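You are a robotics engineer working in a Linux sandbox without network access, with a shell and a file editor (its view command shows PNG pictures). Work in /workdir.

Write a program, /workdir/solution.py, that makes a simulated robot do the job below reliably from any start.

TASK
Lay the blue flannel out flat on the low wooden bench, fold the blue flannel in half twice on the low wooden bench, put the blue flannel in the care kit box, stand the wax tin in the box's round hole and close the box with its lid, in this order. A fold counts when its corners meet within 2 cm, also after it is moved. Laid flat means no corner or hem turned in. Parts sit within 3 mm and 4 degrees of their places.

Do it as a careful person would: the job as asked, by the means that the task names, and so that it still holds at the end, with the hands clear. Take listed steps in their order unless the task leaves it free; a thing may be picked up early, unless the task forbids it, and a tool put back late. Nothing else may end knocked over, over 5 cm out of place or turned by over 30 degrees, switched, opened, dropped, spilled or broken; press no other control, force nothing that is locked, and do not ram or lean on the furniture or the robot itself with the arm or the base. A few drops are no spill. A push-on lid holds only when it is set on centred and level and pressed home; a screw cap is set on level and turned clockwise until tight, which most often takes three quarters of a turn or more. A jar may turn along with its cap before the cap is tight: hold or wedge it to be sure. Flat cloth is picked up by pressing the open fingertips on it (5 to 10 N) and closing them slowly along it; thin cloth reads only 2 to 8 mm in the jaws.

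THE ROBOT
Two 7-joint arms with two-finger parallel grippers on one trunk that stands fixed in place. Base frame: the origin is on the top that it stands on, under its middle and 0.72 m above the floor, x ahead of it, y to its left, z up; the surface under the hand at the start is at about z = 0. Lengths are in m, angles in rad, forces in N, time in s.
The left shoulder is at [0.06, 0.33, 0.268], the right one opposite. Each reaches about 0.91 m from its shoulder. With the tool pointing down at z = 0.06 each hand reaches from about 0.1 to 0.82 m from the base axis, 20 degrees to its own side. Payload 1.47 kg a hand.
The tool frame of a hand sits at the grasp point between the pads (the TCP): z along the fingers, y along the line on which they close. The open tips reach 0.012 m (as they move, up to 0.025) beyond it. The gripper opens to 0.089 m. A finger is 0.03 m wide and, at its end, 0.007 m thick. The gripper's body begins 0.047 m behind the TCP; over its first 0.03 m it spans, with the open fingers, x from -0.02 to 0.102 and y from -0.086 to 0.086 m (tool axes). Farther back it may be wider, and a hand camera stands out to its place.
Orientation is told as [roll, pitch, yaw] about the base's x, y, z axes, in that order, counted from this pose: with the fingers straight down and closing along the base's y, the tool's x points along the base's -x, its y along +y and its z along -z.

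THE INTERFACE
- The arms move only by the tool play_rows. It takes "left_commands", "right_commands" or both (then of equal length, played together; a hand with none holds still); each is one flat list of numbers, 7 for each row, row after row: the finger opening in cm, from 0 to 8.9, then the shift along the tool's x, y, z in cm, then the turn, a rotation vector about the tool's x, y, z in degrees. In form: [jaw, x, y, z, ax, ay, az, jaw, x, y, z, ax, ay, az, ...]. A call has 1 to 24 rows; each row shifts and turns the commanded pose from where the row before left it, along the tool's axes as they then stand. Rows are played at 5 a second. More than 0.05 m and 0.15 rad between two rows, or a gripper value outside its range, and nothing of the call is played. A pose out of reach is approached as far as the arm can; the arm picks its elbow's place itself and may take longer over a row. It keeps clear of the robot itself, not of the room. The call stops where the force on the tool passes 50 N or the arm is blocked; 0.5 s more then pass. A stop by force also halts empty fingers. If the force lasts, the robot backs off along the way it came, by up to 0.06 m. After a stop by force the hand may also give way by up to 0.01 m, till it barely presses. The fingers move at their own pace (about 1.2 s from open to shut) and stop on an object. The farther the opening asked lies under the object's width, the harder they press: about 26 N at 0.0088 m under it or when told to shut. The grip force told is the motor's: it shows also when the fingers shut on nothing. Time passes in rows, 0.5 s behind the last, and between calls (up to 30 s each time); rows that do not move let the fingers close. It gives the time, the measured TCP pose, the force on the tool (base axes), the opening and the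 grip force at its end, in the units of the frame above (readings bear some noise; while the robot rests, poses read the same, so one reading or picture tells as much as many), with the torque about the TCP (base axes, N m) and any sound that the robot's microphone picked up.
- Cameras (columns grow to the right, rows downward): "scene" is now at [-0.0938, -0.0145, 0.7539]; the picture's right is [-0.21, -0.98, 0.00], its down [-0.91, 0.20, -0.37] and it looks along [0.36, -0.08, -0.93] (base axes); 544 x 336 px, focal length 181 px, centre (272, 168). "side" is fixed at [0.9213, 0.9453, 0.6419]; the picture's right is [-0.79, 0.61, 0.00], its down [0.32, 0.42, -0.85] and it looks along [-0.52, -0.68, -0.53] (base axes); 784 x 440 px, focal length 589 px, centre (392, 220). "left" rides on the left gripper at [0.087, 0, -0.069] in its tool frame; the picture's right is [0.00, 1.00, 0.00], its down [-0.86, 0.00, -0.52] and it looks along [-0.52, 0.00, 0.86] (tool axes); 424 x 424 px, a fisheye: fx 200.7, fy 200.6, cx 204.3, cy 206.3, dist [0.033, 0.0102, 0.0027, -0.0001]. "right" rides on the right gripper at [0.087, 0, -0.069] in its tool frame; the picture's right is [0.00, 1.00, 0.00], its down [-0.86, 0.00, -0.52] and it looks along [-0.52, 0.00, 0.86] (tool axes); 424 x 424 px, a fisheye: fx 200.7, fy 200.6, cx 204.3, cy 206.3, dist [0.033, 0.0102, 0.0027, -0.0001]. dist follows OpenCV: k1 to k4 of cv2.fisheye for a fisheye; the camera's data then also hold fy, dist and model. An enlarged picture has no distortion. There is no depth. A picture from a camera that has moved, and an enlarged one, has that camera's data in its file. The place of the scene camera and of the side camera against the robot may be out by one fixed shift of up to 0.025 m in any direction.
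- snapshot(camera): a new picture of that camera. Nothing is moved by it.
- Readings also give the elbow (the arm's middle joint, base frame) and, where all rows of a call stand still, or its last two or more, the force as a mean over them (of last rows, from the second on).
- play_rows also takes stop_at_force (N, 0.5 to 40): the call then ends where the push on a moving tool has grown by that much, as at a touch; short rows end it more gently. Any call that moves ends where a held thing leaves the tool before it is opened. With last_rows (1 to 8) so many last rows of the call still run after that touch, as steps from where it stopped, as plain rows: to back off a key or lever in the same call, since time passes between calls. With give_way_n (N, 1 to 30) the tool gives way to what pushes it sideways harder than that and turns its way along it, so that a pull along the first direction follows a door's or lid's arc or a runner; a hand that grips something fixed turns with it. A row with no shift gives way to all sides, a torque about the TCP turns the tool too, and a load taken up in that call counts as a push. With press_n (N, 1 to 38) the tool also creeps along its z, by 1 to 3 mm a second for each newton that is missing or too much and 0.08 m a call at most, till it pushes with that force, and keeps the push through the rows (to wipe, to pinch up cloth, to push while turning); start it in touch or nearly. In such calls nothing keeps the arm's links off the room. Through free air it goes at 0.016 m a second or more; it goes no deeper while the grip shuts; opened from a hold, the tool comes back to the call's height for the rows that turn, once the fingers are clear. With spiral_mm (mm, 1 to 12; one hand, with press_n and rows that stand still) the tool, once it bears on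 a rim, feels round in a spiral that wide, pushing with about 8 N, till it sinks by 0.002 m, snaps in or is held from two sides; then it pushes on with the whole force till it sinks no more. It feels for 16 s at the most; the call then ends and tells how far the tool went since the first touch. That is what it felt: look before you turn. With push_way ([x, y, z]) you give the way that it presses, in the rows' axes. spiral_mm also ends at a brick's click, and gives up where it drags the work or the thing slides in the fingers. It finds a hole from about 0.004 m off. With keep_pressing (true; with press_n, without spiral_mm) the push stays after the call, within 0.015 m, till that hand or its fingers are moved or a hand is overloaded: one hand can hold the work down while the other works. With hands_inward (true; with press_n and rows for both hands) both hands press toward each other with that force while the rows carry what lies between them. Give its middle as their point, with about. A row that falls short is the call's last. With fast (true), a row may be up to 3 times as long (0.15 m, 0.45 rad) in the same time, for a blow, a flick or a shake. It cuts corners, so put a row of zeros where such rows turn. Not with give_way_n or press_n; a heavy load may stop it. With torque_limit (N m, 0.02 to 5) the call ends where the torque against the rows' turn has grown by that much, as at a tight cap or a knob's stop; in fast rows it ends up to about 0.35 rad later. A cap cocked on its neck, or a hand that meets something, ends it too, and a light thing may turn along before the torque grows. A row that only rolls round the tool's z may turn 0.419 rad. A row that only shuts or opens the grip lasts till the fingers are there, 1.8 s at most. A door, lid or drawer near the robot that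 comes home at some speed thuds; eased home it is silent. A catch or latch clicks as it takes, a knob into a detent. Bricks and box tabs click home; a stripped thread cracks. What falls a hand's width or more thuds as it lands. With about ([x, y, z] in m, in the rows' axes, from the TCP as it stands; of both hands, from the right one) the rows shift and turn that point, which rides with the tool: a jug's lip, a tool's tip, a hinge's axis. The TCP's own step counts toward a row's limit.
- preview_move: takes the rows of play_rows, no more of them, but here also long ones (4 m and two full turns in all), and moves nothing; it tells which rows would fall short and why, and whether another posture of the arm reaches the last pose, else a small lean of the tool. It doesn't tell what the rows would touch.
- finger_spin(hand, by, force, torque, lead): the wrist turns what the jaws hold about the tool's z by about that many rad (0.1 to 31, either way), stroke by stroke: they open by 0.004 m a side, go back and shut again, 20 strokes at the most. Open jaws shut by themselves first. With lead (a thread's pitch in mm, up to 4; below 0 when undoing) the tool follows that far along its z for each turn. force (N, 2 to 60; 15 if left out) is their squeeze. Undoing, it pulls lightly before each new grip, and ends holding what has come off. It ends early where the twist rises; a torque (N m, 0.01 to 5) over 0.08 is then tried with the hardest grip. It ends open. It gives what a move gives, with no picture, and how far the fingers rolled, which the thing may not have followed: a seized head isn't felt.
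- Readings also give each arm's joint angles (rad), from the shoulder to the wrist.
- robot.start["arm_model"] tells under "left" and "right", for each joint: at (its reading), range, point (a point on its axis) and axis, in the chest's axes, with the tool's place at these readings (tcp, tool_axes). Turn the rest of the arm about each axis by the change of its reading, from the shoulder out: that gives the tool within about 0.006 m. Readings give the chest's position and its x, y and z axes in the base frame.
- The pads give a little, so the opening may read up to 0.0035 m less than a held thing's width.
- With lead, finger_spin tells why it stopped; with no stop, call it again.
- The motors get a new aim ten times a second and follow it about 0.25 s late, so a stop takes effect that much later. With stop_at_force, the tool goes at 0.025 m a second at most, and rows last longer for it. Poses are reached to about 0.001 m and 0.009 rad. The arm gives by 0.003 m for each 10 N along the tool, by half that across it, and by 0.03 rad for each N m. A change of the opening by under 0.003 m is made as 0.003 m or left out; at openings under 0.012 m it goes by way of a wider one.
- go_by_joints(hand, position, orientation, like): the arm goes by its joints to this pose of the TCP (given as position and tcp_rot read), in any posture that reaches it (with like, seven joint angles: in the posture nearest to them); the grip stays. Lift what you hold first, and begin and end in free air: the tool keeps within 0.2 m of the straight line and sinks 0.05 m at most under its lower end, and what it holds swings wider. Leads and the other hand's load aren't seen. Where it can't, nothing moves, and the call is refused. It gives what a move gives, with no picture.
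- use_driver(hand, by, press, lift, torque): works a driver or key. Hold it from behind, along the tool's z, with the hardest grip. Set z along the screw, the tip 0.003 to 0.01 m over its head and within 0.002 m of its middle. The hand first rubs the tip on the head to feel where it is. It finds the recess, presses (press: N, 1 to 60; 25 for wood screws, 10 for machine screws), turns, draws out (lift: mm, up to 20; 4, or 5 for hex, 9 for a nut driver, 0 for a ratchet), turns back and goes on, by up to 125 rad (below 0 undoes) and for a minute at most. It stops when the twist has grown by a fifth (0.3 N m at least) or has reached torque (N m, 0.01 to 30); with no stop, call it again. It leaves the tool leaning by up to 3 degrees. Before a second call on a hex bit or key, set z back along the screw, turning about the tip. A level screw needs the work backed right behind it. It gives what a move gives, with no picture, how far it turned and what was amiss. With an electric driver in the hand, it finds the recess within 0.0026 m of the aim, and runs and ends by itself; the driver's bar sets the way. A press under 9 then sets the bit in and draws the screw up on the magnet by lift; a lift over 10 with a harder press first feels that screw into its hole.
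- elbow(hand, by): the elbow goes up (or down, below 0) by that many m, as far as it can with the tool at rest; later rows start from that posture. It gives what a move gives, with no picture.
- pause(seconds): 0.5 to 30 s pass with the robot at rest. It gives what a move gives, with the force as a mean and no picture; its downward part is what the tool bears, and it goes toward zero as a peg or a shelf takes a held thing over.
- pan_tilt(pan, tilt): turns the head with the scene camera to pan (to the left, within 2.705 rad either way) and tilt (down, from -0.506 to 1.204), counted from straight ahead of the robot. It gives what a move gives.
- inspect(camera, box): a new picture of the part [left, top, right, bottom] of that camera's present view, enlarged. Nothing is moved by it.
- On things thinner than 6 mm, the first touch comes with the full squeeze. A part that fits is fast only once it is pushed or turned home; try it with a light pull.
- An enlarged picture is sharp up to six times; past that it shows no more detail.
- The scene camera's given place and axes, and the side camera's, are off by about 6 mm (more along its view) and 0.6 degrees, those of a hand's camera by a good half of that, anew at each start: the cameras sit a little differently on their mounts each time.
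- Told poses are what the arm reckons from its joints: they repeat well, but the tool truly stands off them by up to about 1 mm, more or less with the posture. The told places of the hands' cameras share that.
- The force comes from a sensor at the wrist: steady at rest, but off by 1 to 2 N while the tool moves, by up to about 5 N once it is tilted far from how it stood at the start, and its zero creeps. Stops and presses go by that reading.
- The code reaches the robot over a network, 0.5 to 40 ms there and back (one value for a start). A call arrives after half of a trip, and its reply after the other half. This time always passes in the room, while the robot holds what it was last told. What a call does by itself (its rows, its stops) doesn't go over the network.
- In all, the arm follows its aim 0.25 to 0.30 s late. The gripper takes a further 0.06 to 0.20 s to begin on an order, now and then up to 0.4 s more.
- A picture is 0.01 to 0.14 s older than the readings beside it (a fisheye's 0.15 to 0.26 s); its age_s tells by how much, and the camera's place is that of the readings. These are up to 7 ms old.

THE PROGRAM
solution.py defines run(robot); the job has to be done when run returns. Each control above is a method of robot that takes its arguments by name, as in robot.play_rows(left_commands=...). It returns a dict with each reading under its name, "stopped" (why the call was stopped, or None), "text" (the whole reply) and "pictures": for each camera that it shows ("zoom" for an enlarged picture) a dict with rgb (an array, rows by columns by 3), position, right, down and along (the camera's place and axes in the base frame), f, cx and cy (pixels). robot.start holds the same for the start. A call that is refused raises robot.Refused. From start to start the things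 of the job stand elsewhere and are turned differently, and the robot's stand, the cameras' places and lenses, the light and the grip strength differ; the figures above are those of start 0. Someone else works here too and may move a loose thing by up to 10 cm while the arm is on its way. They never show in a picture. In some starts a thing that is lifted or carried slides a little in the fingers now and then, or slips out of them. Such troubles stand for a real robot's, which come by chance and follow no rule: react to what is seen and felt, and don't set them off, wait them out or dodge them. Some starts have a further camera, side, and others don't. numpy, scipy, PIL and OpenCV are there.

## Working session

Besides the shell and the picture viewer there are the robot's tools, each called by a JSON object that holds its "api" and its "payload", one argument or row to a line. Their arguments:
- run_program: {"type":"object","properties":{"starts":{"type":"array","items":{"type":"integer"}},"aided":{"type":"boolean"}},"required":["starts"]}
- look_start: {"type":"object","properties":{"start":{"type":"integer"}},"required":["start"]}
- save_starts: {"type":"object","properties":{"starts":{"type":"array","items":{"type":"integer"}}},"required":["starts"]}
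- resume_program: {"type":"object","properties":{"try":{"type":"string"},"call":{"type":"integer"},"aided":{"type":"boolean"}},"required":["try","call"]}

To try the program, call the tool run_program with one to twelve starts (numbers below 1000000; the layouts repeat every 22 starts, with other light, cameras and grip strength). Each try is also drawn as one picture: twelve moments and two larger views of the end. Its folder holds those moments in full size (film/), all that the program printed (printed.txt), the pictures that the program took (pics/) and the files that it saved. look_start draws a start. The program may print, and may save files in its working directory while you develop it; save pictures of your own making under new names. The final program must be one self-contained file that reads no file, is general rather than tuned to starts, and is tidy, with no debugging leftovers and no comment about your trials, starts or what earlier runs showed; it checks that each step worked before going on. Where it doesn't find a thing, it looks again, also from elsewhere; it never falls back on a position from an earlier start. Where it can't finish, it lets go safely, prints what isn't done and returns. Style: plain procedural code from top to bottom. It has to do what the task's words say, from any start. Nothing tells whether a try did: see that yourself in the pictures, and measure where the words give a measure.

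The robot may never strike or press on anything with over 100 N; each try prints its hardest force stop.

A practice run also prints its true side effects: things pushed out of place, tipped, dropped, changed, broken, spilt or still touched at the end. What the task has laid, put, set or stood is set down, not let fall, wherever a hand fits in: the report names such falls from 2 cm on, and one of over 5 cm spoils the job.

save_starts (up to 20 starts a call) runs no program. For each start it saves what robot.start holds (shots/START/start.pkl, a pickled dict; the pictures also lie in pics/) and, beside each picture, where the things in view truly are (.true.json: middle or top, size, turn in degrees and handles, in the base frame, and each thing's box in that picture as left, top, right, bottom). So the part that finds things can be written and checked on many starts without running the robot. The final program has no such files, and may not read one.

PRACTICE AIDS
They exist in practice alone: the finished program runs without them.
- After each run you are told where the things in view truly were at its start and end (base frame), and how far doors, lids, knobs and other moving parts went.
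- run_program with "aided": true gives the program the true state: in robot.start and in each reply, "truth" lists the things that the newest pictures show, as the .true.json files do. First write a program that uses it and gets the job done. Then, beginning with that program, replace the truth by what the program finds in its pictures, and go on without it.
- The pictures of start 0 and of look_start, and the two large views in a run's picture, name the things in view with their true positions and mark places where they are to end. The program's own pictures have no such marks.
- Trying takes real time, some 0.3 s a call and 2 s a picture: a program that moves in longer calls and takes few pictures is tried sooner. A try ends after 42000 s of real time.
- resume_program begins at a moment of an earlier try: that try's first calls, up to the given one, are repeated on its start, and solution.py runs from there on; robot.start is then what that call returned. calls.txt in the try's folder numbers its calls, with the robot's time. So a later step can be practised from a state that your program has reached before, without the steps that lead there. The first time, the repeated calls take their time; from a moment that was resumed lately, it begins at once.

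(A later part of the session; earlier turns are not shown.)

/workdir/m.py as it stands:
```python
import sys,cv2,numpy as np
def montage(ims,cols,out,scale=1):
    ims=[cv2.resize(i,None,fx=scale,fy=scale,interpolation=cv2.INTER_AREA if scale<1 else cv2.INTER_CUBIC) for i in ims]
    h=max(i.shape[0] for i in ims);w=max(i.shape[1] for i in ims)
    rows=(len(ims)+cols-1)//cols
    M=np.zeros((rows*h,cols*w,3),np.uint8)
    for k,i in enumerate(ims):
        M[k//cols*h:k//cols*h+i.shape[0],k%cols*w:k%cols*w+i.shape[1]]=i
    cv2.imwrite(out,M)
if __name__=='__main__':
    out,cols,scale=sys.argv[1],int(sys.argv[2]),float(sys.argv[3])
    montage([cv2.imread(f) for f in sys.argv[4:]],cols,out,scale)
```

```bash
cd /workdir; cat src/find.py src/rigidact.py src/e7.py
```

```text
# ---------------------------------------------------------------- looking for things

SWEEPS = ([(0.69, 0.27), (0.47, 0.05), (0.25, -0.17)], [(0.3, 0.45), (0.55, -0.05), (0.22, 0.02)])
MIDDLE = np.array([0.45, 0.05])


def sweep(k):
    """Pictures of the whole bench, from high up."""
    TAG[0] = "sweep"
    return [look_down(xy, 0.42, -2.4, ahead=0.04) for xy in SWEEPS[k % 2]]


def guess(name, pics, centre, half):
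    """A thing's place in these pictures, or None. The lid may lie on the bench, on the box or against it."""
    rough, fit, heights = {"box": (rough_box, fit_box, [RIM]), "lid": (rough_lid, fit_lid, [LID_TOP, LID_SEATED, 0.03]),
                           "tin": (rough_tin, fit_rings, [TIN_TOP, TIN_TOP + 0.01])}[name]
    best, most = None, -1.0
    for z in heights:
        place = rough(pics, centre, half, z)
        if place is not None:
            place, share = fit(pics, place)
            best, most = (place, share) if share > most else (best, most)
        if most > 0.7:
            break
    return best, most


def search(name, pics=None):
    """The rough place of a thing, wherever on the bench it is."""
    for k in range(4):
        pics = pics or sweep(k)
        if name == "flannel":
            views = [view for view in (cloth_view(pic, pic["position"], 0.45) for pic in pics) if view]
            place = max(views, key=lambda view: view["area"] * (1 + view["whole"]))["centre"] if views else None
        else:
            place = guess(name, pics, MIDDLE, 0.55)[0]
        if place is not None:
            return place
        pics = None
    raise Trouble("the %s is nowhere to be seen" % name)


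def locate(name, yaw=None):
    """Measures the box, the lid or the tin from above; returns that picture."""
    for k in range(5):
        TAG[0] = name
        pic = look_down(AT[name], 0.22 if name == "tin" else 0.33, yaw, aside=(0, 0, 0.03, -0.03, 0)[k])
        place, share = guess(name, [pic], AT[name], 0.3)
        if place is None or (k == 2 and share < 0.4):
            AT[name] = search(name)
            continue
        moved, AT[name] = np.linalg.norm(place[:2] - AT[name][:2]), place
        check(name, place, share)
        if moved < 0.03 and share > (0.5 if k < 3 else 0.25):
            return pic
    raise Trouble("could not measure the " + name)


def margin_round(outline, margin):
    out = outline - outline.mean(0)
    return np.c_[outline + margin * out / np.linalg.norm(out, axis=1)[:, None], np.zeros(len(out))]


def see_flannel(height):
    """A view of the whole flannel from above, from an enlarged picture if that shows it whole."""
    for _ in range(5):
        TAG[0] = "flannel"
        z = 0.012 if "box" in AT and point_gaps(AT["flannel"], footprint("box")) < 0 else 0.002
        view = cloth_view(look_down(AT["flannel"], height), AT["flannel"], z=z)
        if view is None:
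            AT["flannel"] = search("flannel")
            continue
        AT["flannel"] = (view["outline"].min(0) + view["outline"].max(0)) / 2
        if view["whole"]:
            TAG[0] = "zoom"
            close = cloth_view(enlarged(view["pic"], margin_round(view["outline"], 0.02)), AT["flannel"], z=z)
            return close if close and close["whole"] else view
        height = min(height + 0.06, 0.45)
    raise Trouble("could not see the whole flannel")


def circle(hand, outline, enlarge=True):
    """Plain and enlarged pictures of what lies within an outline, from up to four sides."""
    centre, radius = cv2.minEnclosingCircle(outline.astype(np.float32))
    centre, height = np.array(centre), np.clip(2 * radius + 0.05, 0.28, 0.4)
    turns = angle_of(centre - SHOULDER[hand]) - 1.0 - 0.95 * np.arange(4)
    plain, close = [], []
    for yaw, ahead, aside, higher in zip(turns, (0.07, 0.04, 0.03, 0.08), (0.06, -0.06, 0.06, -0.06), (0.04, 0, 0, 0.04)):
        p = look_pose(hand, centre, height + higher, yaw, ahead, aside)
        if holds(other(hand)) and route_gap([(hand, p)]) < 0.015:
            continue
        TAG[0] = "survey"
        plain.append(look_from(hand, p))
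        TAG[0] = "close"
        if enlarge:
            close.append(enlarged(plain[-1], margin_round(outline, 0.02)))
    if not MOUNT[hand].any():
        calibrate(hand, ROBOT["bench pictures"] + plain, centre)
        ROBOT["bench pictures"] += plain
    return plain, close


def corners_around(hand, outline):
    """The likely corners of the flannel within an outline, and the flannel's own outline."""
    plain, close = ([view for view in (cloth_view(pic, outline.mean(0), 0.32) for pic in pics) if view] for pics in circle(hand, outline))
    if not plain:
        raise Trouble("the flannel is not where it was")
    corners = likely_corners(close)
    note_corners(corners)
    return corners, max(plain, key=lambda view: view["area"] * (1 + view["whole"]))["outline"]


def find_things(pics):
    for name in ("box", "lid", "tin"):
        AT[name] = search(name, pics)
        check(name, AT[name], 1)


def survey():
    """Finds all four things, and how the left camera sits on its hand."""
    pics = sweep(0)
    learn_bench(pics)
    ROBOT["bench pictures"] = list(pics)
    AT["flannel"] = search("flannel", pics)
    for k in range(3):
        circle("left", rectangle(AT["flannel"] + 0.1 * np.sign(k) * heading(2.5 * k), 0, (0.2, 0.2)), enlarge=False)
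        if MOUNT["left"].any():
            return find_things(pics)
    raise Trouble("could not find how the camera sits on the hand")

# ---------------------------------------------------------------- handling the tin and the lid

def grasp(grip, least, most):
    """Comes down on a thing, shuts the left hand on it and checks its width."""
    must(move({"left": changed(grip, z=grip[2] + 0.03)}))
    must(move({"left": grip}, step=0.01, stop_at_force=8))
    must(move({"left": changed(grip, jaw=0)}, rest=2))
    note_bite(["left"])
    if not least < width("left") < most:
        raise Trouble("the fingers missed")


def seat(goal):
    """Lowers what the left hand holds to the goal, feeling for the way in if it meets an edge. Returns how far it stays above."""
    must(move({"left": changed(goal, z=goal[2] + 0.014)}, step=0.02, rest=1))
    move({"left": changed(goal, z=goal[2] - 0.004)}, step=0.002, stop_at_force=4)
    STAT.append("touch%.1f" % (1000 * (measured("left")[2] - goal[2])))
    if measured("left")[2] > goal[2] + 0.002:
        play({"left": [measured("left")] * 3}, press_n=8, spiral_mm=5)
        STAT.append("spiral%.1f" % (1000 * (measured("left")[2] - goal[2])))
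    return measured("left")[2] - goal[2]


def release():
    p = changed(measured("left"), jaw=width("left") + 0.022)
    must(move({"left": p}, rest=2))
    must(move({"left": leaned("left", changed(p, z=max(p[2] + 0.05, 0.1), toward=(0, 0)))}, step=0.02))


def height_at(xy, about, yaw, press=0, rub=0.0):
    """Presses on a top with the shut fingertips and tells how high it is. One that is too high is rubbed round, so that it drops in."""
    p = leaned("left", pose(xy, about, yaw, 0))
    travel({"left": changed(p, z=about + 0.06)})
    must(move({"left": changed(p, z=about + 0.016)}, step=0.01, jaw_step=0.02, rest=1))
    move({"left": changed(p, z=about - 0.008)}, step=0.002, stop_at_force=3)
    top = measured("left")[2]
    STAT.append("top%.1f" % (1000 * top))
    if press and (top > about + 0.0015 or not rub):
        turns = np.arange(0, 7.1, np.pi / 4) if rub else np.zeros(4)
        play({"left": [changed(p, xy=xy + by, z=top) for by in [0, 0, *(rub * heading(turns)), 0, 0]]}, press_n=press)
        top = min(top, measured("left")[2] + 0.0003 * press)
        STAT.append("pressed%.1f" % (1000 * top))
    must(move({"left": changed(p, z=about + 0.06, jaw=0.02)}, step=0.02))
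    return top


def place_tin():
    """Tells whether the tin stands in the hole; if not, carries it there, low over the bench."""
    end_yaw = best_turn("left", pose(AT["box"], 0.1, AT["box"][2] + np.pi / 2, 0), 2 * np.pi)[3]
    locate("box", end_yaw)
    hole, outward = placed(AT["box"], HOLE), left_of(heading(AT["box"][2]))
    end_yaw += wrap(angle_of(outward) - end_yaw)
    boxed = point_gaps(AT["tin"][:2], footprint("box")) < 0.03
    yaw = end_yaw if boxed else within_turn("left", AT["tin"][:2], end_yaw + wrap(angle_of(-AT["tin"][:2]) - end_yaw))
    locate("tin", yaw)
    tin, top = AT["tin"][:2].copy(), TIN_TOP
    boxed = point_gaps(tin, footprint("box")) < 0
    if boxed:
        top = height_at(tin, TIN_TOP + FLOOR, end_yaw, 4 * (np.linalg.norm(tin - hole[:2]) < 0.008), 0.005)
        STAT.append("tin off%.1f" % (1000 * np.linalg.norm(tin - hole[:2])))
        if top < TIN_TOP + FLOOR + 0.0015 and np.linalg.norm(tin - hole[:2]) < 0.012:
            return True
    grip = pose(tin, top - 0.014 - 0.005 * (not boxed), yaw, 0.078)
    must(move({"left": changed(grip, z=0.08)}))
    grasp(grip, 0.046, 0.056)
    ready = pose(hole[:2] + 0.087 * outward, 0.03, end_yaw, 0)
    if boxed:
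        path = [changed(grip, z=0.07, jaw=0), changed(ready, z=0.07)]
    else:
        along = heading(AT["box"][2]) * np.clip((tin - ready[:2]) @ heading(AT["box"][2]), -0.19, 0.19)
        path = [changed(grip, z=0.03, jaw=0), changed(ready, xy=ready[:2] + along)]
    AT["tin"][:2] = (tin + ready[:2]) / 2
    must(move({"left": path + [ready]}, step=0.03, rest=1))
    AT["tin"][:2] = ready[:2]
    TAG[0] = "tin held"
    pic, hand = picture("left"), measured("left")
    held, plain = fit_rings([pic], np.r_[hand[:2], 0, hand[2] + top - grip[2]], lifts=np.arange(-0.008, 0.005, 0.002))
    hole, plainer = fit_rings([pic], np.r_[hole[:2], 0, INSERT], (HOLE_RADIUS,))
    foot = held[3] - TIN_TOP - hand[2]
    STAT.append("held x%.1f z%.1f s%.2f/%.2f" % ((held[:2] - hand[:2]) @ outward * 1000, foot * 1000, plain, plainer))
    if min(plain, plainer) < 0.5 or np.linalg.norm(held[:2] - hand[:2]) > 0.008:
        raise Trouble("the tin has slid in the fingers")
    goal = leaned("left", pose(hole[:2] + hand[:2] - held[:2], FLOOR - foot, hand[3], 0))
    must(move({"left": [changed(p, z=RIM + 0.005 - foot) for p in (ready, goal)]}, step=0.025))
    AT["tin"][:2] = hole[:2]
    seat(goal)
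    release()
    return False


def lid_turns():
    """The hand's yaws at the lid and at the box, with the lid's short side along the hand's x."""
    options = []
    for k, m in product(range(-4, 3), range(-4, 3)):
        path = [pose(AT["lid"], 0.1, AT["lid"][2] + k * np.pi, 0), pose(AT["box"], 0.1, AT["box"][2] + m * np.pi, 0)]
        options.append((10 * min(wrist_room("left", path), 0.9) - abs(path[1][3] - path[0][3]), path[0][3], path[1][3]))
    return max(options)[1:]


def see_lid():
    """Measures the lid from two places, with its height and its tilt. Returns the hand's yaw at the lid."""
    pic = locate("lid", lid_turns()[0])
    TAG[0] = "lid close"
    yaw = lid_turns()[0]
    near = look_from("left", leaned("left", pose(AT["lid"], AT["lid"][3] + 0.11, yaw, OPEN)))
    lid, share = fit_lid([pic, near], AT["lid"], np.eye(6))
    check("lid", lid, share)
    if share < 0.5:
        raise Trouble("the lid is not where it was")
    AT["lid"] = lid
    return lid_turns()[0]


def place_lid():
    """Tells whether the lid sits on the box; if not, sets it on, or else down in front of the box for a new start."""
    if point_gaps(AT["lid"][:2], footprint("box")) > 0.05:
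        locate("box", lid_turns()[1])
    yaw, lid = see_lid(), AT["lid"].copy()
    end_yaw, on_bench = lid_turns()[1], lid[3] < LID_TOP + 0.005
    STAT.append("lid z%.1f t%.1f" % (1000 * lid[3], np.degrees(np.hypot(*lid[4:]))))
    if abs(lid[3] - LID_SEATED) < 0.008 and np.hypot(*lid[4:]) < 0.05:
        spot = lid[:2] + 0.04 * unit(SHOULDER["left"] - lid[:2])
        if height_at(spot, LID_SEATED, angle_of(lid[:2] - spot) - np.pi / 2, 12) < LID_SEATED + 0.0018:
            return True
    grip = leaned("left", pose(placed(lid, [0, 0, 0.005]), max(lid[3], LID_TOP) + 0.005 if not on_bench else LID_TOP + 0.005, yaw, 0.06))
    must(move({"left": changed(grip, z=grip[2] + 0.06)}))
    grasp(grip, 0.012, 0.028)
    toward = heading(AT["box"][2]) * np.sign(heading(AT["box"][2]) @ AT["box"][:2])
    ready = pose(AT["box"][:2] - 0.27 * toward, 0.035, end_yaw, 0)
    goal = leaned("left", pose(AT["box"], LID_SEATED + 0.005, end_yaw, 0))
    if on_bench:
        AT["lid"][:2] = (lid[:2] + ready[:2]) / 2
        must(move({"left": [changed(grip, z=0.035, jaw=0), ready]}, step=0.025, turn=0.08, rest=1))
        AT["lid"][:3] = [*ready[:2], end_yaw]
        TAG[0] = "lid held"
        pic, hand = picture("left"), measured("left")
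        held, share = fit_lid([pic], np.r_[hand[:2], hand[3], hand[2] - 0.005, 0, 0], np.vstack([np.r_[heading(hand[3]), 0, 0, 0, 0], np.eye(6)[2:5]]))
        check("lid", held, share)
        off = held[:2] - hand[:2]
        STAT.append("held x%.1f z%.1f a%.1f s%.2f" % (off @ heading(hand[3]) * 1000, (held[3] - hand[2] + 0.005) * 1000, np.degrees(held[2] - hand[3]), share))
        if share < 0.75 or held[3] < hand[2] - 0.009 or np.linalg.norm(off) > 0.005:
            raise Trouble("the lid has slid in the fingers")
        goal = changed(goal, xy=goal[:2] - off, yaw=end_yaw - held[2] + hand[3])
        must(move({"left": [changed(ready, z=0.09), changed(goal, z=0.09)]}, step=0.03))
        if seat(goal) < 0.0035:
            AT["lid"] = np.r_[AT["box"][:3], LID_SEATED, 0, 0]
            release()
            return False
    must(move({"left": [changed(measured("left"), z=0.095), changed(ready, z=0.095), ready]}, step=0.025))
    AT["lid"] = np.r_[ready[:2], end_yaw, LID_TOP, 0, 0]
    free_hands()
    return False


def persist(step, what):
    """Repeats a step till it finds its work done."""
    for _ in range(V["tries"]):
        try:
            if step():
                return
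        except Trouble as trouble:
            note_trouble(trouble)
            free_hands()
    raise Trouble(what)

ORDER = XORDER

def run(robot):
    ROBOT.update(robot.start, robot=robot)
    k = int(np.argmin(np.linalg.norm(np.array(ORDER) - robot.start["left_position"], axis=1)))
    V.update({"inset": 0.013, "inside": 0.032, "limit": 330, "go on": 0, "tries": 4, "hemward": 0.75, "start": 0.02, "most": 0.0075,
              "gain": (1, 1.5)[k // 2 % 2], "slack": (0.003, 0.006)[k // 4 % 2], "bias1": 0.0015, "tip": 0.55, "bias2": (0.002, 0.005)[k % 2],
              "opens": ((0.06, 0.07, 0.08), (0.07, 0.08, 0.06), (0.08, 0.06, 0.07))[k % 3]})
    V.update(XVAR)
    log(k, V); print("k", k)
    failed = False
    for part in (survey, pack_flannel, lambda: persist(place_tin, "tin"), lambda: failed or persist(place_lid, "lid")):
        try:
            part()
        except Trouble as e:
            note_trouble(e); free_hands(); failed = True; V["tries"] = 2
            if part is pack_flannel and not V.get("go on"): break
        except Exception:
            log(traceback.format_exc()); STAT.append(traceback.format_exc()[-150:])
            free_hands(); break
        STAT.append("@%.0f\n" % ROBOT["clock"])
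    travel({})
    log("STAT", *STAT)
    print("real", round(time.time() - T0))
```

```bash
cd /workdir; cat src/rigid.py; cat tipe.py; cat st.sh; cat f2err.py
```

```text
# ---------------------------------------------------------------- seeing the box, the lid and the tin
# A place is [x, y, yaw, z, tilt about its x, tilt about its y]. The box's own y points to the end with the round hole.

BOX = np.array([0.212, 0.282])   # the lid has the same outline
RIM, WALL, INSERT, FLOOR = 0.044, 0.006, 0.015, 0.005
HOLE = np.array([0.0, 0.1, INSERT - RIM])
LID_TOP, LID_SEATED = 0.010, 0.048
TIN_RADIUS, TIN_TOP, HOLE_RADIUS = 0.026, 0.032, 0.027
TIN_RINGS = (0.0205, TIN_RADIUS)
MAST_RADIUS = 0.07               # of the foot of the mast that carries the robot's head
YELLOW, BLUISH = np.array([-1.0, 2.0, -1.0]), np.array([-1.0, 0.0, 1.0])
MAPLE = YELLOW + [0, 0.25, 0]
BENCH = np.zeros(3)              # the logarithm of the bench's colour


def learn_bench(pics):
    colours = []
    for pic in pics:
        image, valid, _ = top_view(pic, pic["position"], 0.25, 0.0, 0.005)
        colours.append(np.log(image[valid] + 3))
    colours = np.vstack(colours)
    level = colours.mean(1, keepdims=True)
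    BENCH[:] = np.median(colours - level, 0) + np.median(level)


def mosaic(pics, centre, half, z, cell):
    """The colours of a plane against the bench's, each cell from the picture that sees it most steeply."""
    best, colour = 0.0, 0.0
    for pic in pics:
        image, valid, points = top_view(pic, centre, half, z, cell)
        valid &= segment_gap(pic["position"][:2], points[..., :2], np.zeros(2), np.zeros(2)) > MAST_RADIUS
        steep = valid / np.linalg.norm(points - pic["position"], axis=-1)
        colour = np.where((steep > best)[..., None], np.log(cv2.GaussianBlur(image, (0, 0), 0.7) + 3) - BENCH, colour)
        best = np.maximum(best, steep)
    return colour.astype(np.float32), points


def ramp(value, low, high):
    return np.clip((value - low) / (high - low), 0, 1).astype(np.float32)


def mean_over(grid, patch):
    return cv2.filter2D(grid.astype(np.float32), -1, (patch / patch.sum()).astype(np.float32), borderType=cv2.BORDER_CONSTANT)


def patch_axes(half, cell, yaw):
    steps = np.arange(-round(half / cell), round(half / cell) + 1) * cell
    xy = np.stack(np.meshgrid(steps, steps, indexing="ij"), -1)
    return xy @ heading(yaw), xy @ left_of(heading(yaw))


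def stands_out(value, u, v, out, band):
    """By how much the value inside an outline passes the one outside it, on nearly all sides. out: the distance from the outline."""
    sector = np.floor(np.arctan2(v, u) / (np.pi / 4)) % 8
    steps = np.sort([mean_over(value, (sector == k) & (out > -band) & (out < 0)) - mean_over(value, (sector == k) & (out > 0) & (out < band))
                     for k in range(8)], 0)
    return np.maximum(np.minimum(steps[:7].mean(0), 2 * steps[2]), 0)


def best_of(scores, points, yaws, z, least):
    k, i, j = np.unravel_index(np.argmax(scores), np.shape(scores))
    log("rough", points[i, j], scores[k][i, j])
    return np.r_[points[i, j, :2], yaws[k], z, 0, 0] if scores[k][i, j] > least else None


def rough_lid(pics, centre, half, z):
    """A maple rectangle with a brass knob in its middle."""
    colour, points = mosaic(pics, centre, half, z, 0.005)
    brass = ramp(colour @ YELLOW, 0.35, 0.6) * ramp(colour[..., 0], -0.9, -0.5)
    knob = cv2.dilate(cv2.blur(brass, (2, 2)), np.ones((11, 11)))
    yaws, scores = np.radians(np.arange(0, 180, 5)), []
    for yaw in yaws:
        u, v = patch_axes(0.21, 0.005, yaw)
        out = np.maximum(np.abs(u) - BOX[0] / 2, np.abs(v) - BOX[1] / 2)
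        scores.append(stands_out(np.clip(colour @ MAPLE, -0.3, 0.5), u, v, out, 0.02) * (0.3 + 0.7 * knob))
    return best_of(scores, points, yaws, z, 0.08)


def lining(colour):
    """How far a colour is the green of the felt or the blue of the flannel."""
    return ramp(colour[..., 1] - colour[..., 0], 0.17, 0.27)


def rough_box(pics, centre, half, z):
    """A square of green felt, or of flannel, with a strip of maple along one side."""
    colour, points = mosaic(pics, centre, half, z / 3, 0.005)
    felt = lining(colour)
    wood = ramp(colour @ MAPLE, 0.0, 0.2) * (1 - felt)
    yaws, scores = np.radians(np.arange(0, 360, 5)), []
    for yaw in yaws:
        u, v = patch_axes(0.21, 0.005, yaw)
        out = np.maximum(np.abs(u), np.abs(v + 0.035)) - 0.1
        square = mean_over(felt, out < 0) - mean_over(felt, (out > 0) & (out < 0.025))
        scores.append(np.maximum(square, 0) * np.sqrt(mean_over(wood, (np.abs(u) < 0.1) & (np.abs(v - 0.1) < 0.035)).clip(0, 1)))
    return best_of(scores, points, yaws, z, 0.3)


def ringed(colour, cell, radii):
    """For each cell, how well the edges around it run along circles of these radii, on all sides."""
    u, v = patch_axes(0.032, cell, 0)
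    angle, ring = np.arctan2(v, u), sum(np.exp(-((np.hypot(u, v) - radius) / (2 * cell)) ** 2) for radius in radii)
    slope = cv2.Sobel(colour, -1, 0, 1) + 1j * cv2.Sobel(colour, -1, 1, 0)
    twice = (slope**2).sum(2) / ((np.abs(slope) ** 2).sum(2) + 0.12)
    quarters = [ring * (np.floor(angle / (np.pi / 2)) % 4 == k) for k in range(4)]
    scores = [sum(cv2.filter2D(part, -1, quarter * wave / quarter.sum()) for part, wave in ((twice.real, np.cos(2 * angle)), (twice.imag, np.sin(2 * angle))))
              for quarter in quarters]
    return np.sort(scores, 0)[:3].mean(0)


def rough_tin(pics, centre, half, z):
    """A ringed disc of bare metal, which is less brown than the wood around it."""
    colour, points = mosaic(pics, centre, half, z, 0.002)
    u, v = patch_axes(0.04, 0.002, 0)
    metal = stands_out(np.clip(colour @ BLUISH, -0.4, 0.4), u, v, np.hypot(u, v) - TIN_RADIUS, 0.01)
    return best_of([ringed(colour, 0.002, TIN_RINGS) * ramp(metal, 0.02, 0.1)], points, [0], z, 0.33)


def fit_rings(pics, place, radii=TIN_RINGS, lifts=(0.0,)):
    """The middle of the tin's top or of the hole, within 2 cm of a place, and how plainly it shows."""
    best = place, 0.0
    for lift in lifts:
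        image, _, points = top_view(min(pics, key=lambda pic: np.linalg.norm(pic["position"][:2] - place[:2])), place, 0.052, place[3] + lift, 0.0005)
        score = ringed(np.log(cv2.GaussianBlur(image, (0, 0), 1.0) + 3), 0.0005, radii)[64:-64, 64:-64]
        x, y, z = points[64:-64, 64:-64].reshape(-1, 3)[score.argmax()]
        best = max(best, (np.array([x, y, 0, z, 0, 0]), score.max() / 0.6), key=lambda found: found[1])
    return best


def placed(place, local):
    """Points given in a thing's own axes, in the base frame."""
    turn = Rot.from_euler("z", place[2]) * Rot.from_rotvec([place[4], place[5], 0])
    return np.asarray(local, float) @ turn.as_matrix().T + place[[0, 1, 3]]


def rectangle_edges(size):
    """Points along the sides of a rectangle, and their outward normals."""
    points, normals = [], []
    for normal in ([1, 0], [0, 1], [-1, 0], [0, -1]):
        way = left_of(np.array(normal))
        reach = np.abs(way) @ size / 2 - 0.012
        for along in np.linspace(-reach, reach, 22):
            points.append([*(normal * size / 2 + along * way), 0])
            normals.append([*normal, 0])
    return np.array(points), np.array(normals, float)


def find_steps(pic, points, normals, reach, tint):
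    """For each point, the pixel nearby along its normal where the tint falls most sharply."""
    along = np.arange(-reach - 0.004, reach + 0.004, 0.0004)
    across = np.cross(normals, [0, 0, 1])[:, None, None] * np.linspace(-0.002, 0.002, 3)[:, None]
    uv = project(pic, points[:, None, None] + normals[:, None, None] * along[:, None, None] + across)
    colours = np.stack([map_coordinates(pic["rgb"][..., c].astype(float), [uv[..., 1], uv[..., 0]], order=1).mean(2) for c in range(3)], -1)
    step = -gaussian_filter1d(np.log(colours + 3) @ tint, min(1.5 + 300 * reach, 4.0), axis=1, order=1)
    top = step[:, 10:-10].argmax(1) + 10
    offsets = [along[k] + 0.0004 * np.clip(peak_offset(*row[k - 1:k + 2]), -1, 1) for row, k in zip(step, top)]
    seen = clear_view(pic, uv[:, [10, -10], 1]).all(1)
    return project(pic, points + normals * np.array(offsets)[:, None]), seen, step.max(1) > 0.003


def fit_edges(pics, place, edges, tint, free, reaches):
    """Moves a place till the thing's edges lie where the pictures show them. edges gives their points and normals, in the
    thing's axes, for a camera's eye in those axes; the rows of free are the changes allowed. Returns the place and the share of the edges in view that agree."""
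    place = np.array(place, float)
    for reach in reaches:
        local, normals, eyes, ways, in_view = [], [], [], [], 0
        for pic in pics:
            origin, eye = placed(place, [0, 0, 0]), frame(pic)[0]
            axes = placed(place, np.eye(3)) - origin
            points, outward = edges(axes @ (eye - origin))
            pixels, seen, clear = find_steps(pic, placed(place, points), outward @ axes, reach, tint)
            use, in_view = seen & clear, in_view + seen.sum()
            local, normals = local + list(points[use]), normals + list(outward[use])
            eyes, ways = eyes + [eye] * use.sum(), ways + list(rays(pic, pixels[use])[1])
        if len(local) < 15:
            return place, 0.0

        def misfit(change):
            trial = place + change @ free
            axes = placed(trial, np.eye(3)) - placed(trial, [0, 0, 0])
            gap, way = (np.array(eyes) - placed(trial, local)) @ axes.T, np.array(ways) @ axes.T
            return ((gap - way * gap[:, 2:] / way[:, 2:]) * normals).sum(1) * 1000

        change = np.zeros(len(free))
        for scale in (400 * reach, 150 * reach + 0.3):
            change = least_squares(misfit, change, loss="cauchy", f_scale=scale, x_scale=0.01).x
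        off = misfit(change)
        place += change @ free
    log("fit", place, len(off), in_view, "bias", np.median(off).round(2), "scatter", np.median(np.abs(off)).round(2))
    return place, (np.abs(off) < 2).sum() / in_view


def hollow(edges, eye, depth):
    """The edges of a hollow where its floor meets the walls that the eye sees, and along the top of the others."""
    points, normals = edges
    points[:, 2] -= depth * (((eye - points) * normals).sum(1) < 0)
    return points, normals


def box_edges(eye):
    """The dark walls against the floor inside and against the bench outside, with the normals pointing into the walls."""
    inner, outer = rectangle_edges(BOX - 2 * WALL), rectangle_edges(BOX)
    inner = hollow(inner, eye, RIM - np.where(inner[0][:, 1] > 0.068, INSERT, FLOOR))
    outer = hollow((outer[0], -outer[1]), eye, RIM)
    return np.vstack([inner[0], outer[0]]), np.vstack([inner[1], outer[1]])


def fit_box(pics, place):
    return fit_edges(pics, place, box_edges, YELLOW, np.eye(6)[:3], (0.016, 0.007, 0.003))


def fit_lid(pics, place, free=np.eye(6)[:3]):
    return fit_edges(pics, place, lambda eye: rectangle_edges(BOX), MAPLE, free, (0.016, 0.007, 0.002))
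exec(open('/workdir/dev.py').read())
def tips(view,band,ext):
    line=view['outline']
    rough = cv2.boxPoints(cv2.minAreaRect((line * 1000).astype(np.float32))).astype(float) / 1000
    if cross(rough[1] - rough[0], rough[2] - rough[1]) < 0: rough = rough[::-1]
    out=[]
    for k in range(4):
        way=unit(unit(rough[k]-rough[k-1])+unit(rough[k]-rough[(k+1)%4])); far=line@way
        m=line[far>far.max()-band].mean(0); out.append(m+way*(far.max()+ext-m@way))
    return np.array(out)
res={}
for r in sys.argv[1:]:
 for d in sorted(glob.glob(f'runs/{r}_start*'),key=lambda d:int(d.split('start')[1])):
    for e in events(d):
        t=etruth(e,'blue flannel')
        if e['tag']!='zoom' or not t: continue
        oc=np.array(t['own_corners']); sl=np.sort(side_lengths(oc))
        strip=sl[1]<.05 and sl[2]>.27
        if sl[0]<.24 and not strip: continue
        MOUNT.update(e['mount']); AT.clear(); b=etruth(e,'care kit box')
        if b: AT['box']=np.r_[b['centre'][:2],np.radians(b['yaw'])]
        v=cloth_view(evpic(e),oc[:,:2].mean(0))
        if not v: continue
        c=tips(v,.002,.0013); s=np.sort(side_lengths(c))*1000
        rect=np.sort(cv2.minAreaRect((v["outline"] * 1000).astype(np.float32))[1])
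        if strip:
            a=unit(oc[side_lengths(oc).argmax()]-oc[(side_lengths(oc).argmax()+1)%4])[:2]
            mids=[(q+np.roll(q,-1,0))/2 for q in (c,corners_of(v))]; m=oc[:,:2].mean(0)
            print(d[5:].replace('start',''),'%3.0f STRIP'%e['clock'],(sl*1000).round(),'seen',s.round(),'rect',rect.round(),'a%.3f'%(v['area']/SIDE**2),'mid err',[round(1000*(q[np.linalg.norm(q-m,axis=1).argmin()]-m)@a,1) for q in mids])
        else:
            print(d[5:].replace('start',''),'%3.0f'%e['clock'],(sl*1000).round(),'seen',s.round(),'a%.3f'%(v['area']/SIDE**2),'poly %.3f'%(v['area']/cv2.contourArea(c.astype(np.float32))),'o%.2f z%.0f'%(t['lies_open'],t['top_z']*1000),'in %.1f'%(1000*inside(c,v['outline']))) if r=='037' else 0
            if sl[0]>.284:
              for name,q in (('tips',c),('tips4',tips(v,.004,.0013)),('lines',corners_of(v))):
                q=q[[np.linalg.norm(q-o[:2],axis=1).argmin() for o in oc]]; er=q-oc[:,:2]; er=(er+np.roll(er,-1,0))/2
                res.setdefault(name,[]).extend(1000*er[k]@unit(q[k]-q[(k+1)%4]) for k in range(4))
for k,v in res.items(): print(k,np.std(v),np.abs(v).max())
#!/bin/bash
# usage: st.sh NNN [width]
for d in $(ls -d runs/$1_start* | sort -t t -k3 -n); do echo "== ${d#*_}"; sed -n '/STAT/,$p' $d/log.txt | grep -v '^ *$' | grep -v STAT | sed 's/sNone/s-/; s/!! the flannel would not lie as it should/LIMIT/; s/drag0 / /g; s/pair//g' | cut -c1-${2:-230}; done
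# signed corner places after second folds: f2err.py NNN...
exec(open('/workdir/dev.py').read())
import re,ast
for r in sys.argv[1:]:
 for d in sorted(glob.glob(f'runs/{r}_start*'),key=lambda d:int(d.split('start')[1])):
    prev=None; way=None; V=''
    for l in open(d+'/log.txt'):
        if "'bias2'" in l: V=re.search(r"'bias2': [\d.]+",l)[0]
        m=re.search(r'landing \[.*\] way (-?\d+)',l)
        if m: way=heading(np.radians(float(m[1])))
        if 'shape' in l: shape=l.split('shape')[1].strip()
        m=re.search(r'(seen \w+|fold landed|box landed|scoop lifted) true (\[\[.*\]\])',l)
        if not m: continue
        oc=np.array(ast.literal_eval(m[2]))
        if np.linalg.norm(oc[:,None]-oc[None],axis=-1).max()<.07 and way is not None:
            q=oc[:,:2]-oc[:,:2].mean(0)
            w=way if oc[:,0].mean()<.55 else heading(np.pi/4)
            print(d[5:],V[9:],l[1:7],m[1][:11].ljust(11),' '.join('%d:(%3.0f %3.0f z%2.0f)'%(k,-1000*q[k]@w,1000*q[k]@left_of(w),1000*oc[k,2]) for k in range(4)),'max %.0f'%(1000*np.linalg.norm(oc[:,None]-oc[None],axis=-1).max()), shape[-32:] if 'seen' in m[1] else '')
```

```bash
cd /workdir; cat seq.py; cat dev.py | head -60; python3 f2err.py 037 | grep seen | cut -c1-170
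```

```text
"""seq.py rundir t0 t1 tagregex cols height : montage of pictures in a time window"""
exec(open('/workdir/dev.py').read())
import re
ims=[]
for spec in sys.argv[4:]:
    d,t0,t1=spec.split(':'); d='runs/'+d.replace('_','_start')
    for e in events(d):
        if float(t0)<=e['clock']<=float(t1) and re.fullmatch(sys.argv[1],e['tag']):
            im=cv2.imread(e['file']); im=(255*(im/255.)**0.55).astype(np.uint8) if e['tag']=='gathered' else im; H=int(sys.argv[3])
            if e['camera']=='side' and im.shape[1]>im.shape[0]*1.4: c=(im.shape[1]-int(im.shape[0]*1.4))//2; im=im[:,c:im.shape[1]-c]
            im=cv2.resize(im,(int(im.shape[1]*H/im.shape[0]),H),interpolation=cv2.INTER_AREA); ims.append(label(im,'%s %.0f %s'%(d[14:],e['clock'],e['tag'])))
n=int(sys.argv[2]); rows=[np.hstack(ims[k:k+n]) for k in range(0,len(ims),n)]; W=max(r.shape[1] for r in rows)
cv2.imwrite('/tmp/a.png',np.vstack([np.pad(r,((0,0),(0,W-r.shape[1]),(0,0))) for r in rows])); print(len(ims))
import glob,json,sys,pickle,os,time
from m import montage
for _f in ('head','vis','clothvis','motion','rigid','plan'):
    if os.path.exists(f'/workdir/src/{_f}.py'): exec(open(f'/workdir/src/{_f}.py').read())
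np.set_printoptions(precision=4,suppress=True,linewidth=170)
def log(*a): print(*a)
def loadpic(f,camera=None):
    p=json.load(open(f.replace('.png','.json')))
    for k in('position','right','down','along'):p[k]=np.array(p[k])
    p['rgb']=cv2.imread(f)[...,::-1].copy()
    p['camera']=camera or f.split('_')[-1][:-4]
    return p
def load(i):
    s=pickle.load(open(f'/workdir/shots/{i}/start.pkl','rb'));th={}
    for f in glob.glob(f'/workdir/shots/{i}/pics/*.true.json'):
        for t in json.load(open(f))['things']: th[t['name']]=t
    for k,p in s['pictures'].items(): p['camera']=k
    return s,th
def events(d):
    ev=pickle.load(open(glob.glob(d+'/**/events.pkl',recursive=True)[0],'rb'))
    fs=[f for f in sorted(glob.glob(d+'/pics/*.png')) if not os.path.basename(f).startswith('000_')]
    fs=fs[-len(ev):] if len(fs)>len(ev) else fs
    for e,f in zip(ev,fs): e['file']=f
    return ev
def evpic(e):
    MOUNT.update(e['mount']); return loadpic(e['file'],e['camera'])
def etruth(e,name):
    for t in e['truth'] or []:
        if t['name']==name: return t
def disp(im): return np.ascontiguousarray(np.clip(im,0,255).astype(np.uint8)[::-1,::-1,::-1])
def dpx(c,half,P,cell=0.001): return (int(round((c[1]+half-P[1])/cell-.5)),int(round((c[0]+half-P[0])/cell-.5)))
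def label(im,t):
    im=np.ascontiguousarray(im); cv2.putText(im,t,(3,16),0,.55,(0,0,0),3); cv2.putText(im,t,(3,16),0,.55,(255,255,255),1); return im
037_start3 0.005  376.5 seen None   0:(  1  -3 z 6) 1:( 13   1 z 3) 2:(  7   8 z 1) 3:(-21  -6 z23) max 40 656] rect 0.160 0.167 gap 0.0063
037_start4 0.002  214.1 seen 2      0:( 14  -5 z 1) 1:( -2   1 z 5) 2:(-12   6 z 4) 3:(  0  -1 z 8) max 28 629] rect 0.158 0.162 gap 0.0083
037_start4 0.002  240.6 seen 2      0:( 11  -6 z 9) 1:(  1   4 z12) 2:( -3   7 z11) 3:( -9  -5 z13) max 21 606] rect 0.155 0.159 gap 0.0101
037_start5 0.005  256.7 seen 2      0:( -3  -3 z 6) 1:(  9   4 z 5) 2:( -1   9 z 4) 3:( -5  -9 z11) max 19 583] rect 0.156 0.161 gap 0.0106
037_start5 0.005  284.8 seen 2      0:(-11  -0 z11) 1:( 10   3 z11) 2:( 10   5 z 7) 3:( -9  -8 z15) max 25 624] rect 0.155 0.162 gap 0.0043
037_start7 0.005  254.3 seen 2      0:(  3  -7 z 5) 1:(  7   1 z 3) 2:(  3   6 z 1) 3:(-12   0 z 7) max 20 601] rect 0.157 0.161 gap 0.0066
037_start7 0.005  281.1 seen None   0:( -8  -4 z 9) 1:( 16   0 z 8) 2:( 14   4 z 6) 3:(-22  -1 z12) max 38 657] rect 0.153 0.166 gap 0.0035
037_start10 0.002  352.2 seen 2      0:( 13  -6 z 1) 1:( -3   1 z 2) 2:( -9   7 z 2) 3:( -0  -2 z 7) max 26 632] rect 0.158 0.162 gap 0.0110
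037_start10 0.002  380.7 seen 2      0:( 10  -4 z10) 1:( -2   2 z 8) 2:( -2   5 z 6) 3:( -6  -3 z12) max 16 624] rect 0.151 0.160 gap 0.0075
037_start11 0.005  287.4 seen 2      0:(  2  -1 z 6) 1:(  9  -7 z 5) 2:(  6   3 z 3) 3:(-17   6 z 6) max 29 614] rect 0.156 0.160 gap 0.0052
037_start11 0.005  312.6 seen 2      0:( -8   2 z10) 1:( 18  -8 z13) 2:( 16   1 z10) 3:(-26   4 z12) max 45 614] rect 0.155 0.162 gap 0.0026
```

```bash
cd /workdir; python3 seq.py zoom 3 500 037_4:213:241 037_5:256:285 037_10:352:381
```

```text
6
```

View /tmp/a.png

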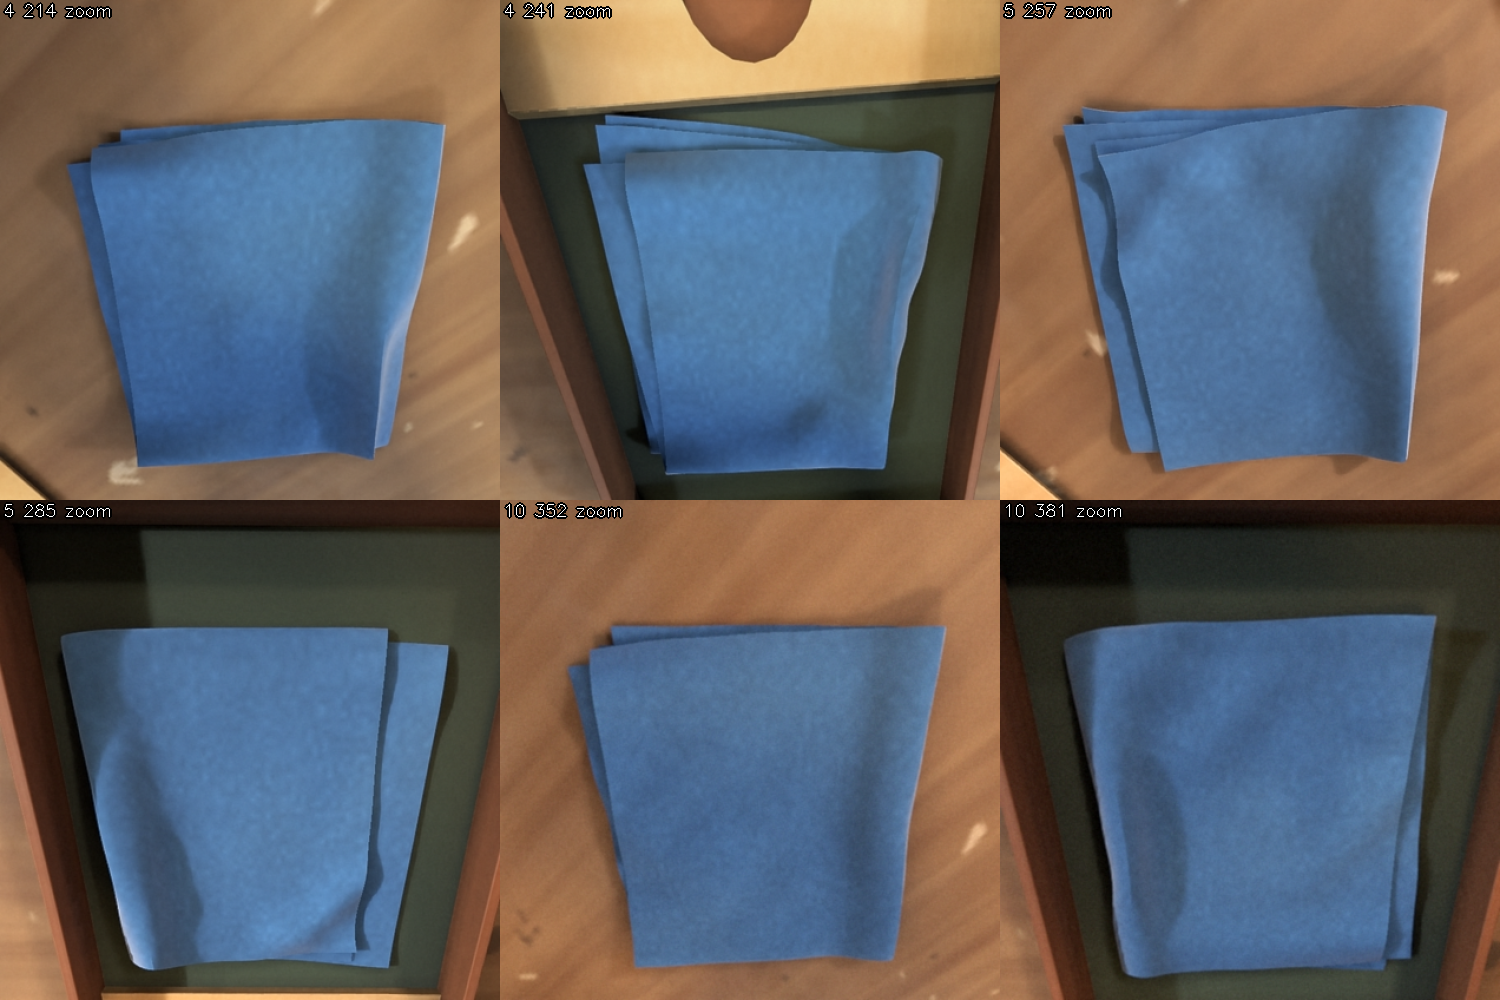

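```bash
cd /workdir; ./st.sh 037 150 | grep -E '==|D-?[0-9]' | cut -c1-120
```

```text
== start0
 92s s- a0.95 D31/31 [265 280 289 294] o0.93 z18: hem272 lx:45/rx:45 
 113s s0 a1.00 D20/13 [289 290 291 296] o0.99 z10: hem290 l3:16/rx:34 
 133s s0 a1.00 D10/2 [288 290 296 297] o0.99 z6: way-63 turn-15 tip0.35 l2.9/r2.9 sym-131,-124,132,127 l2.9/r2.9 
 325s s- a0.98 D10/9 [279 281 294 294] o0.98 z16: hem277 lx:42/rx:42 LIMIT
== start1
 90s s- a0.97 D22/20 [279 281 288 293] o0.95 z15: hem278 lx:41/rx:41 
 111s s0 a1.00 D20/15 [281 293 295 297] o0.97 z15: hem306 lx:25/rx:25 
 130s s0 a1.01 D12/12 [292 294 296 297] o0.99 z7: diag 13 in45 pull5.9 
 150s s0 a1.02 D2/3 [296 297 297 298] o0.98 z7: way-52 turn-7 tip0.35 l3.2/r2.9 sym-132,-134,128,131 l2.9/r2.9 
== start2
== start3
 97s s- a0.84 D37/35 [252 254 264 293] o0.82 z30: hem265 lx:49/rx:49 
 119s s- a0.95 D25/11 [265 279 287 294] o0.92 z30: hem294 lx:31/rx:31 
 139s s0 a1.00 D26/13 [282 286 288 292] o0.97 z19: diag 1x in45 pull7.8 
 164s s0 a1.02 D17/5 [286 286 291 295] o0.98 z18: way-48 turn0 tip0.35 l10.8/r2.9 sym-133,-132,120,123 !! the fingers go
 215s s- a0.97 D14/6 [265 282 285 292] o0.94 z16: hem269 lx:47/r1:8 
 234s s0 a1.00 D24/10 [287 288 288 291] o0.97 z18: diag 1x in45 pull6.9 
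 258s s0 a1.01 D22/8 [286 289 291 294] o0.98 z17: diag 1x in45 pull5.9 
 284s s0 a1.01 D14/1 [286 289 290 294] o0.98 z17: way-46 turn7 tip0.35 l2.9/r2.9 sym-132,-121,114,123 l2.9/r2.9 
== start4
 87s s- a0.98 D11/15 [268 285 288 292] o0.97 z18: hem275 lx:43/rx:43 refused 
 109s s- a1.00 D7/4 [280 292 292 297] o0.99 z12: hem294 lx:32/rx:32 
 128s s0 a1.01 D3/1 [290 292 292 294] o1.00 z11: way-55 turn-7 tip0.35 l2.9/r2.9 sym-131,-130,126,127 l2.9/r2.9 
== start5
 101s s- a0.96 D21/21 [270 282 286 289] o0.95 z16: hem274 lx:44/rx:44 
 121s s- a0.99 D9/10 [280 289 292 296] o0.99 z17: hem294 l1:31/r0:9 
 140s s0 a1.00 D10/16 [289 291 291 299] o0.99 z12: diag 13 in45 pull9.9 
 163s s0 a0.98 D-12/-8 [287 291 292 295] o0.98 z12: diag 20 in45 pull8.0 
 182s s0 a1.00 D1/4 [293 293 294 298] o1.00 z8: way-52 turn0 tip0.35 l2.9/r2.9 sym-132,-133,127,127 l2.9/r2.9 
== start6
 103s s- a0.96 D21/21 [278 288 289 293] o0.97 z22: hem278 lx:41/rx:41 
 121s s0 a0.98 D26/22 [284 288 294 294] o0.97 z12: hem302 lx:27/r3:12 
 140s s0 a0.99 D24/18 [286 292 293 293] o0.98 z7: diag 13 in45 pull12.7 
 159s s- a0.97 D-3/-11 [289 291 291 292] o0.98 z7: hem291 l1:1/r0:33 
 176s s- a0.98 D2/-7 [290 291 293 295] o0.97 z7: hem291 lx:33/r1:6 
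 196s s- a0.98 D4/-5 [291 291 293 293] o0.97 z8: hem291 l1:3/r0:33 
 216s s- a0.99 D3/-4 [289 291 293 296] o0.99 z7: (l1* r0) l2.5 r2.7 span275 
 280s s- a0.98 D9/4 [285 286 294 295] o0.98 z10: hem282 lx:39/rx:19 
 300s s0 a0.99 D3/-5 [285 291 294 297] o0.98 z8: hem291 l3:33/rx:26 
 320s s0 a1.00 D4/3 [285 296 296 298] o0.99 z7: way-53 turn-15 tip0.35 l4.0/r2.7 sym-131,-129,126,131 l2.5/r2.7 LIMIT
== start7
 99s s- a0.92 D-1/-12 [241 289 291 291] o0.90 z28: hem247 lx:60/rx:60 
 123s s0 a1.00 D25/20 [289 289 292 292] o0.98 z10: hem302 lx:27/rx:27 
 141s s0 a1.00 D21/17 [290 291 293 298] o0.99 z7: diag 13 in45 pull12.6 
 161s s0 a0.99 D-8/-12 [288 290 294 298] o0.98 z7: diag 20 in45 pull10.4 
 179s s0 a1.01 D10/5 [291 295 295 296] o1.00 z9: way-55 turn-15 tip0.35 l2.3/r2.6 sym-132,-129,130,129 l2.3/r2.6 
== start8
 122s s0 a0.99 D29/15 [281 291 291 292] o0.98 z13: hem292 lx:0/rx:33 
 141s s- a0.99 D31/17 [281 288 291 295] o0.98 z13: hem290 lx:34/rx:34 
 161s s0 a1.00 D21/5 [282 290 291 294] o0.99 z13: way-53 turn-7 tip0.35 l3.2/r2.7 sym-131,-128,128,125 l2.7/r2.7 
== start9
== start10
 161s s- a0.96 D11/4 [274 275 290 293] o0.94 z15: hem273 lx:44/rx:44 
 182s s- a0.98 D15/16 [279 291 292 294] o0.98 z14: hem280 lx:40/r3:3 
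 209s s- a0.98 D10/9 [286 291 294 296] o0.98 z8: hem286 lx:37/rx:37 
 229s s- a0.99 D10/5 [291 294 294 296] o0.98 z10: hem291 l1:15/r0:33 
 249s s0 a0.99 D10/6 [293 293 295 295] o0.99 z6: diag 13 in45 pull5.3 
 268s s0 a1.00 D6/3 [293 293 293 296] o1.00 z7: way-60 turn-15 tip0.35 l2.7/r2.7 sym-132,-132,129,127 l2.7/r2.7 
== start11
 86s s- a0.95 D21/20 [269 285 289 293] o0.94 z21: hem272 lx:45/rx:45 
 104s s- a0.99 D10/3 [282 291 293 295] o0.99 z10: hem294 l1:7/r0:32 
 125s s- a0.99 D10/2 [286 291 292 293] o0.99 z9: hem284 lx:37/r1:5 
 146s s0 a0.98 D18/12 [289 290 291 293] o0.98 z11: diag 13 in45 pull7.4 
 170s s0 a0.99 D5/-2 [290 292 293 293] o0.99 z9: way-63 turn-15 tip0.35 l2.7/r2.7 sym-130,-128,130,128 l2.7/r2.7 
```

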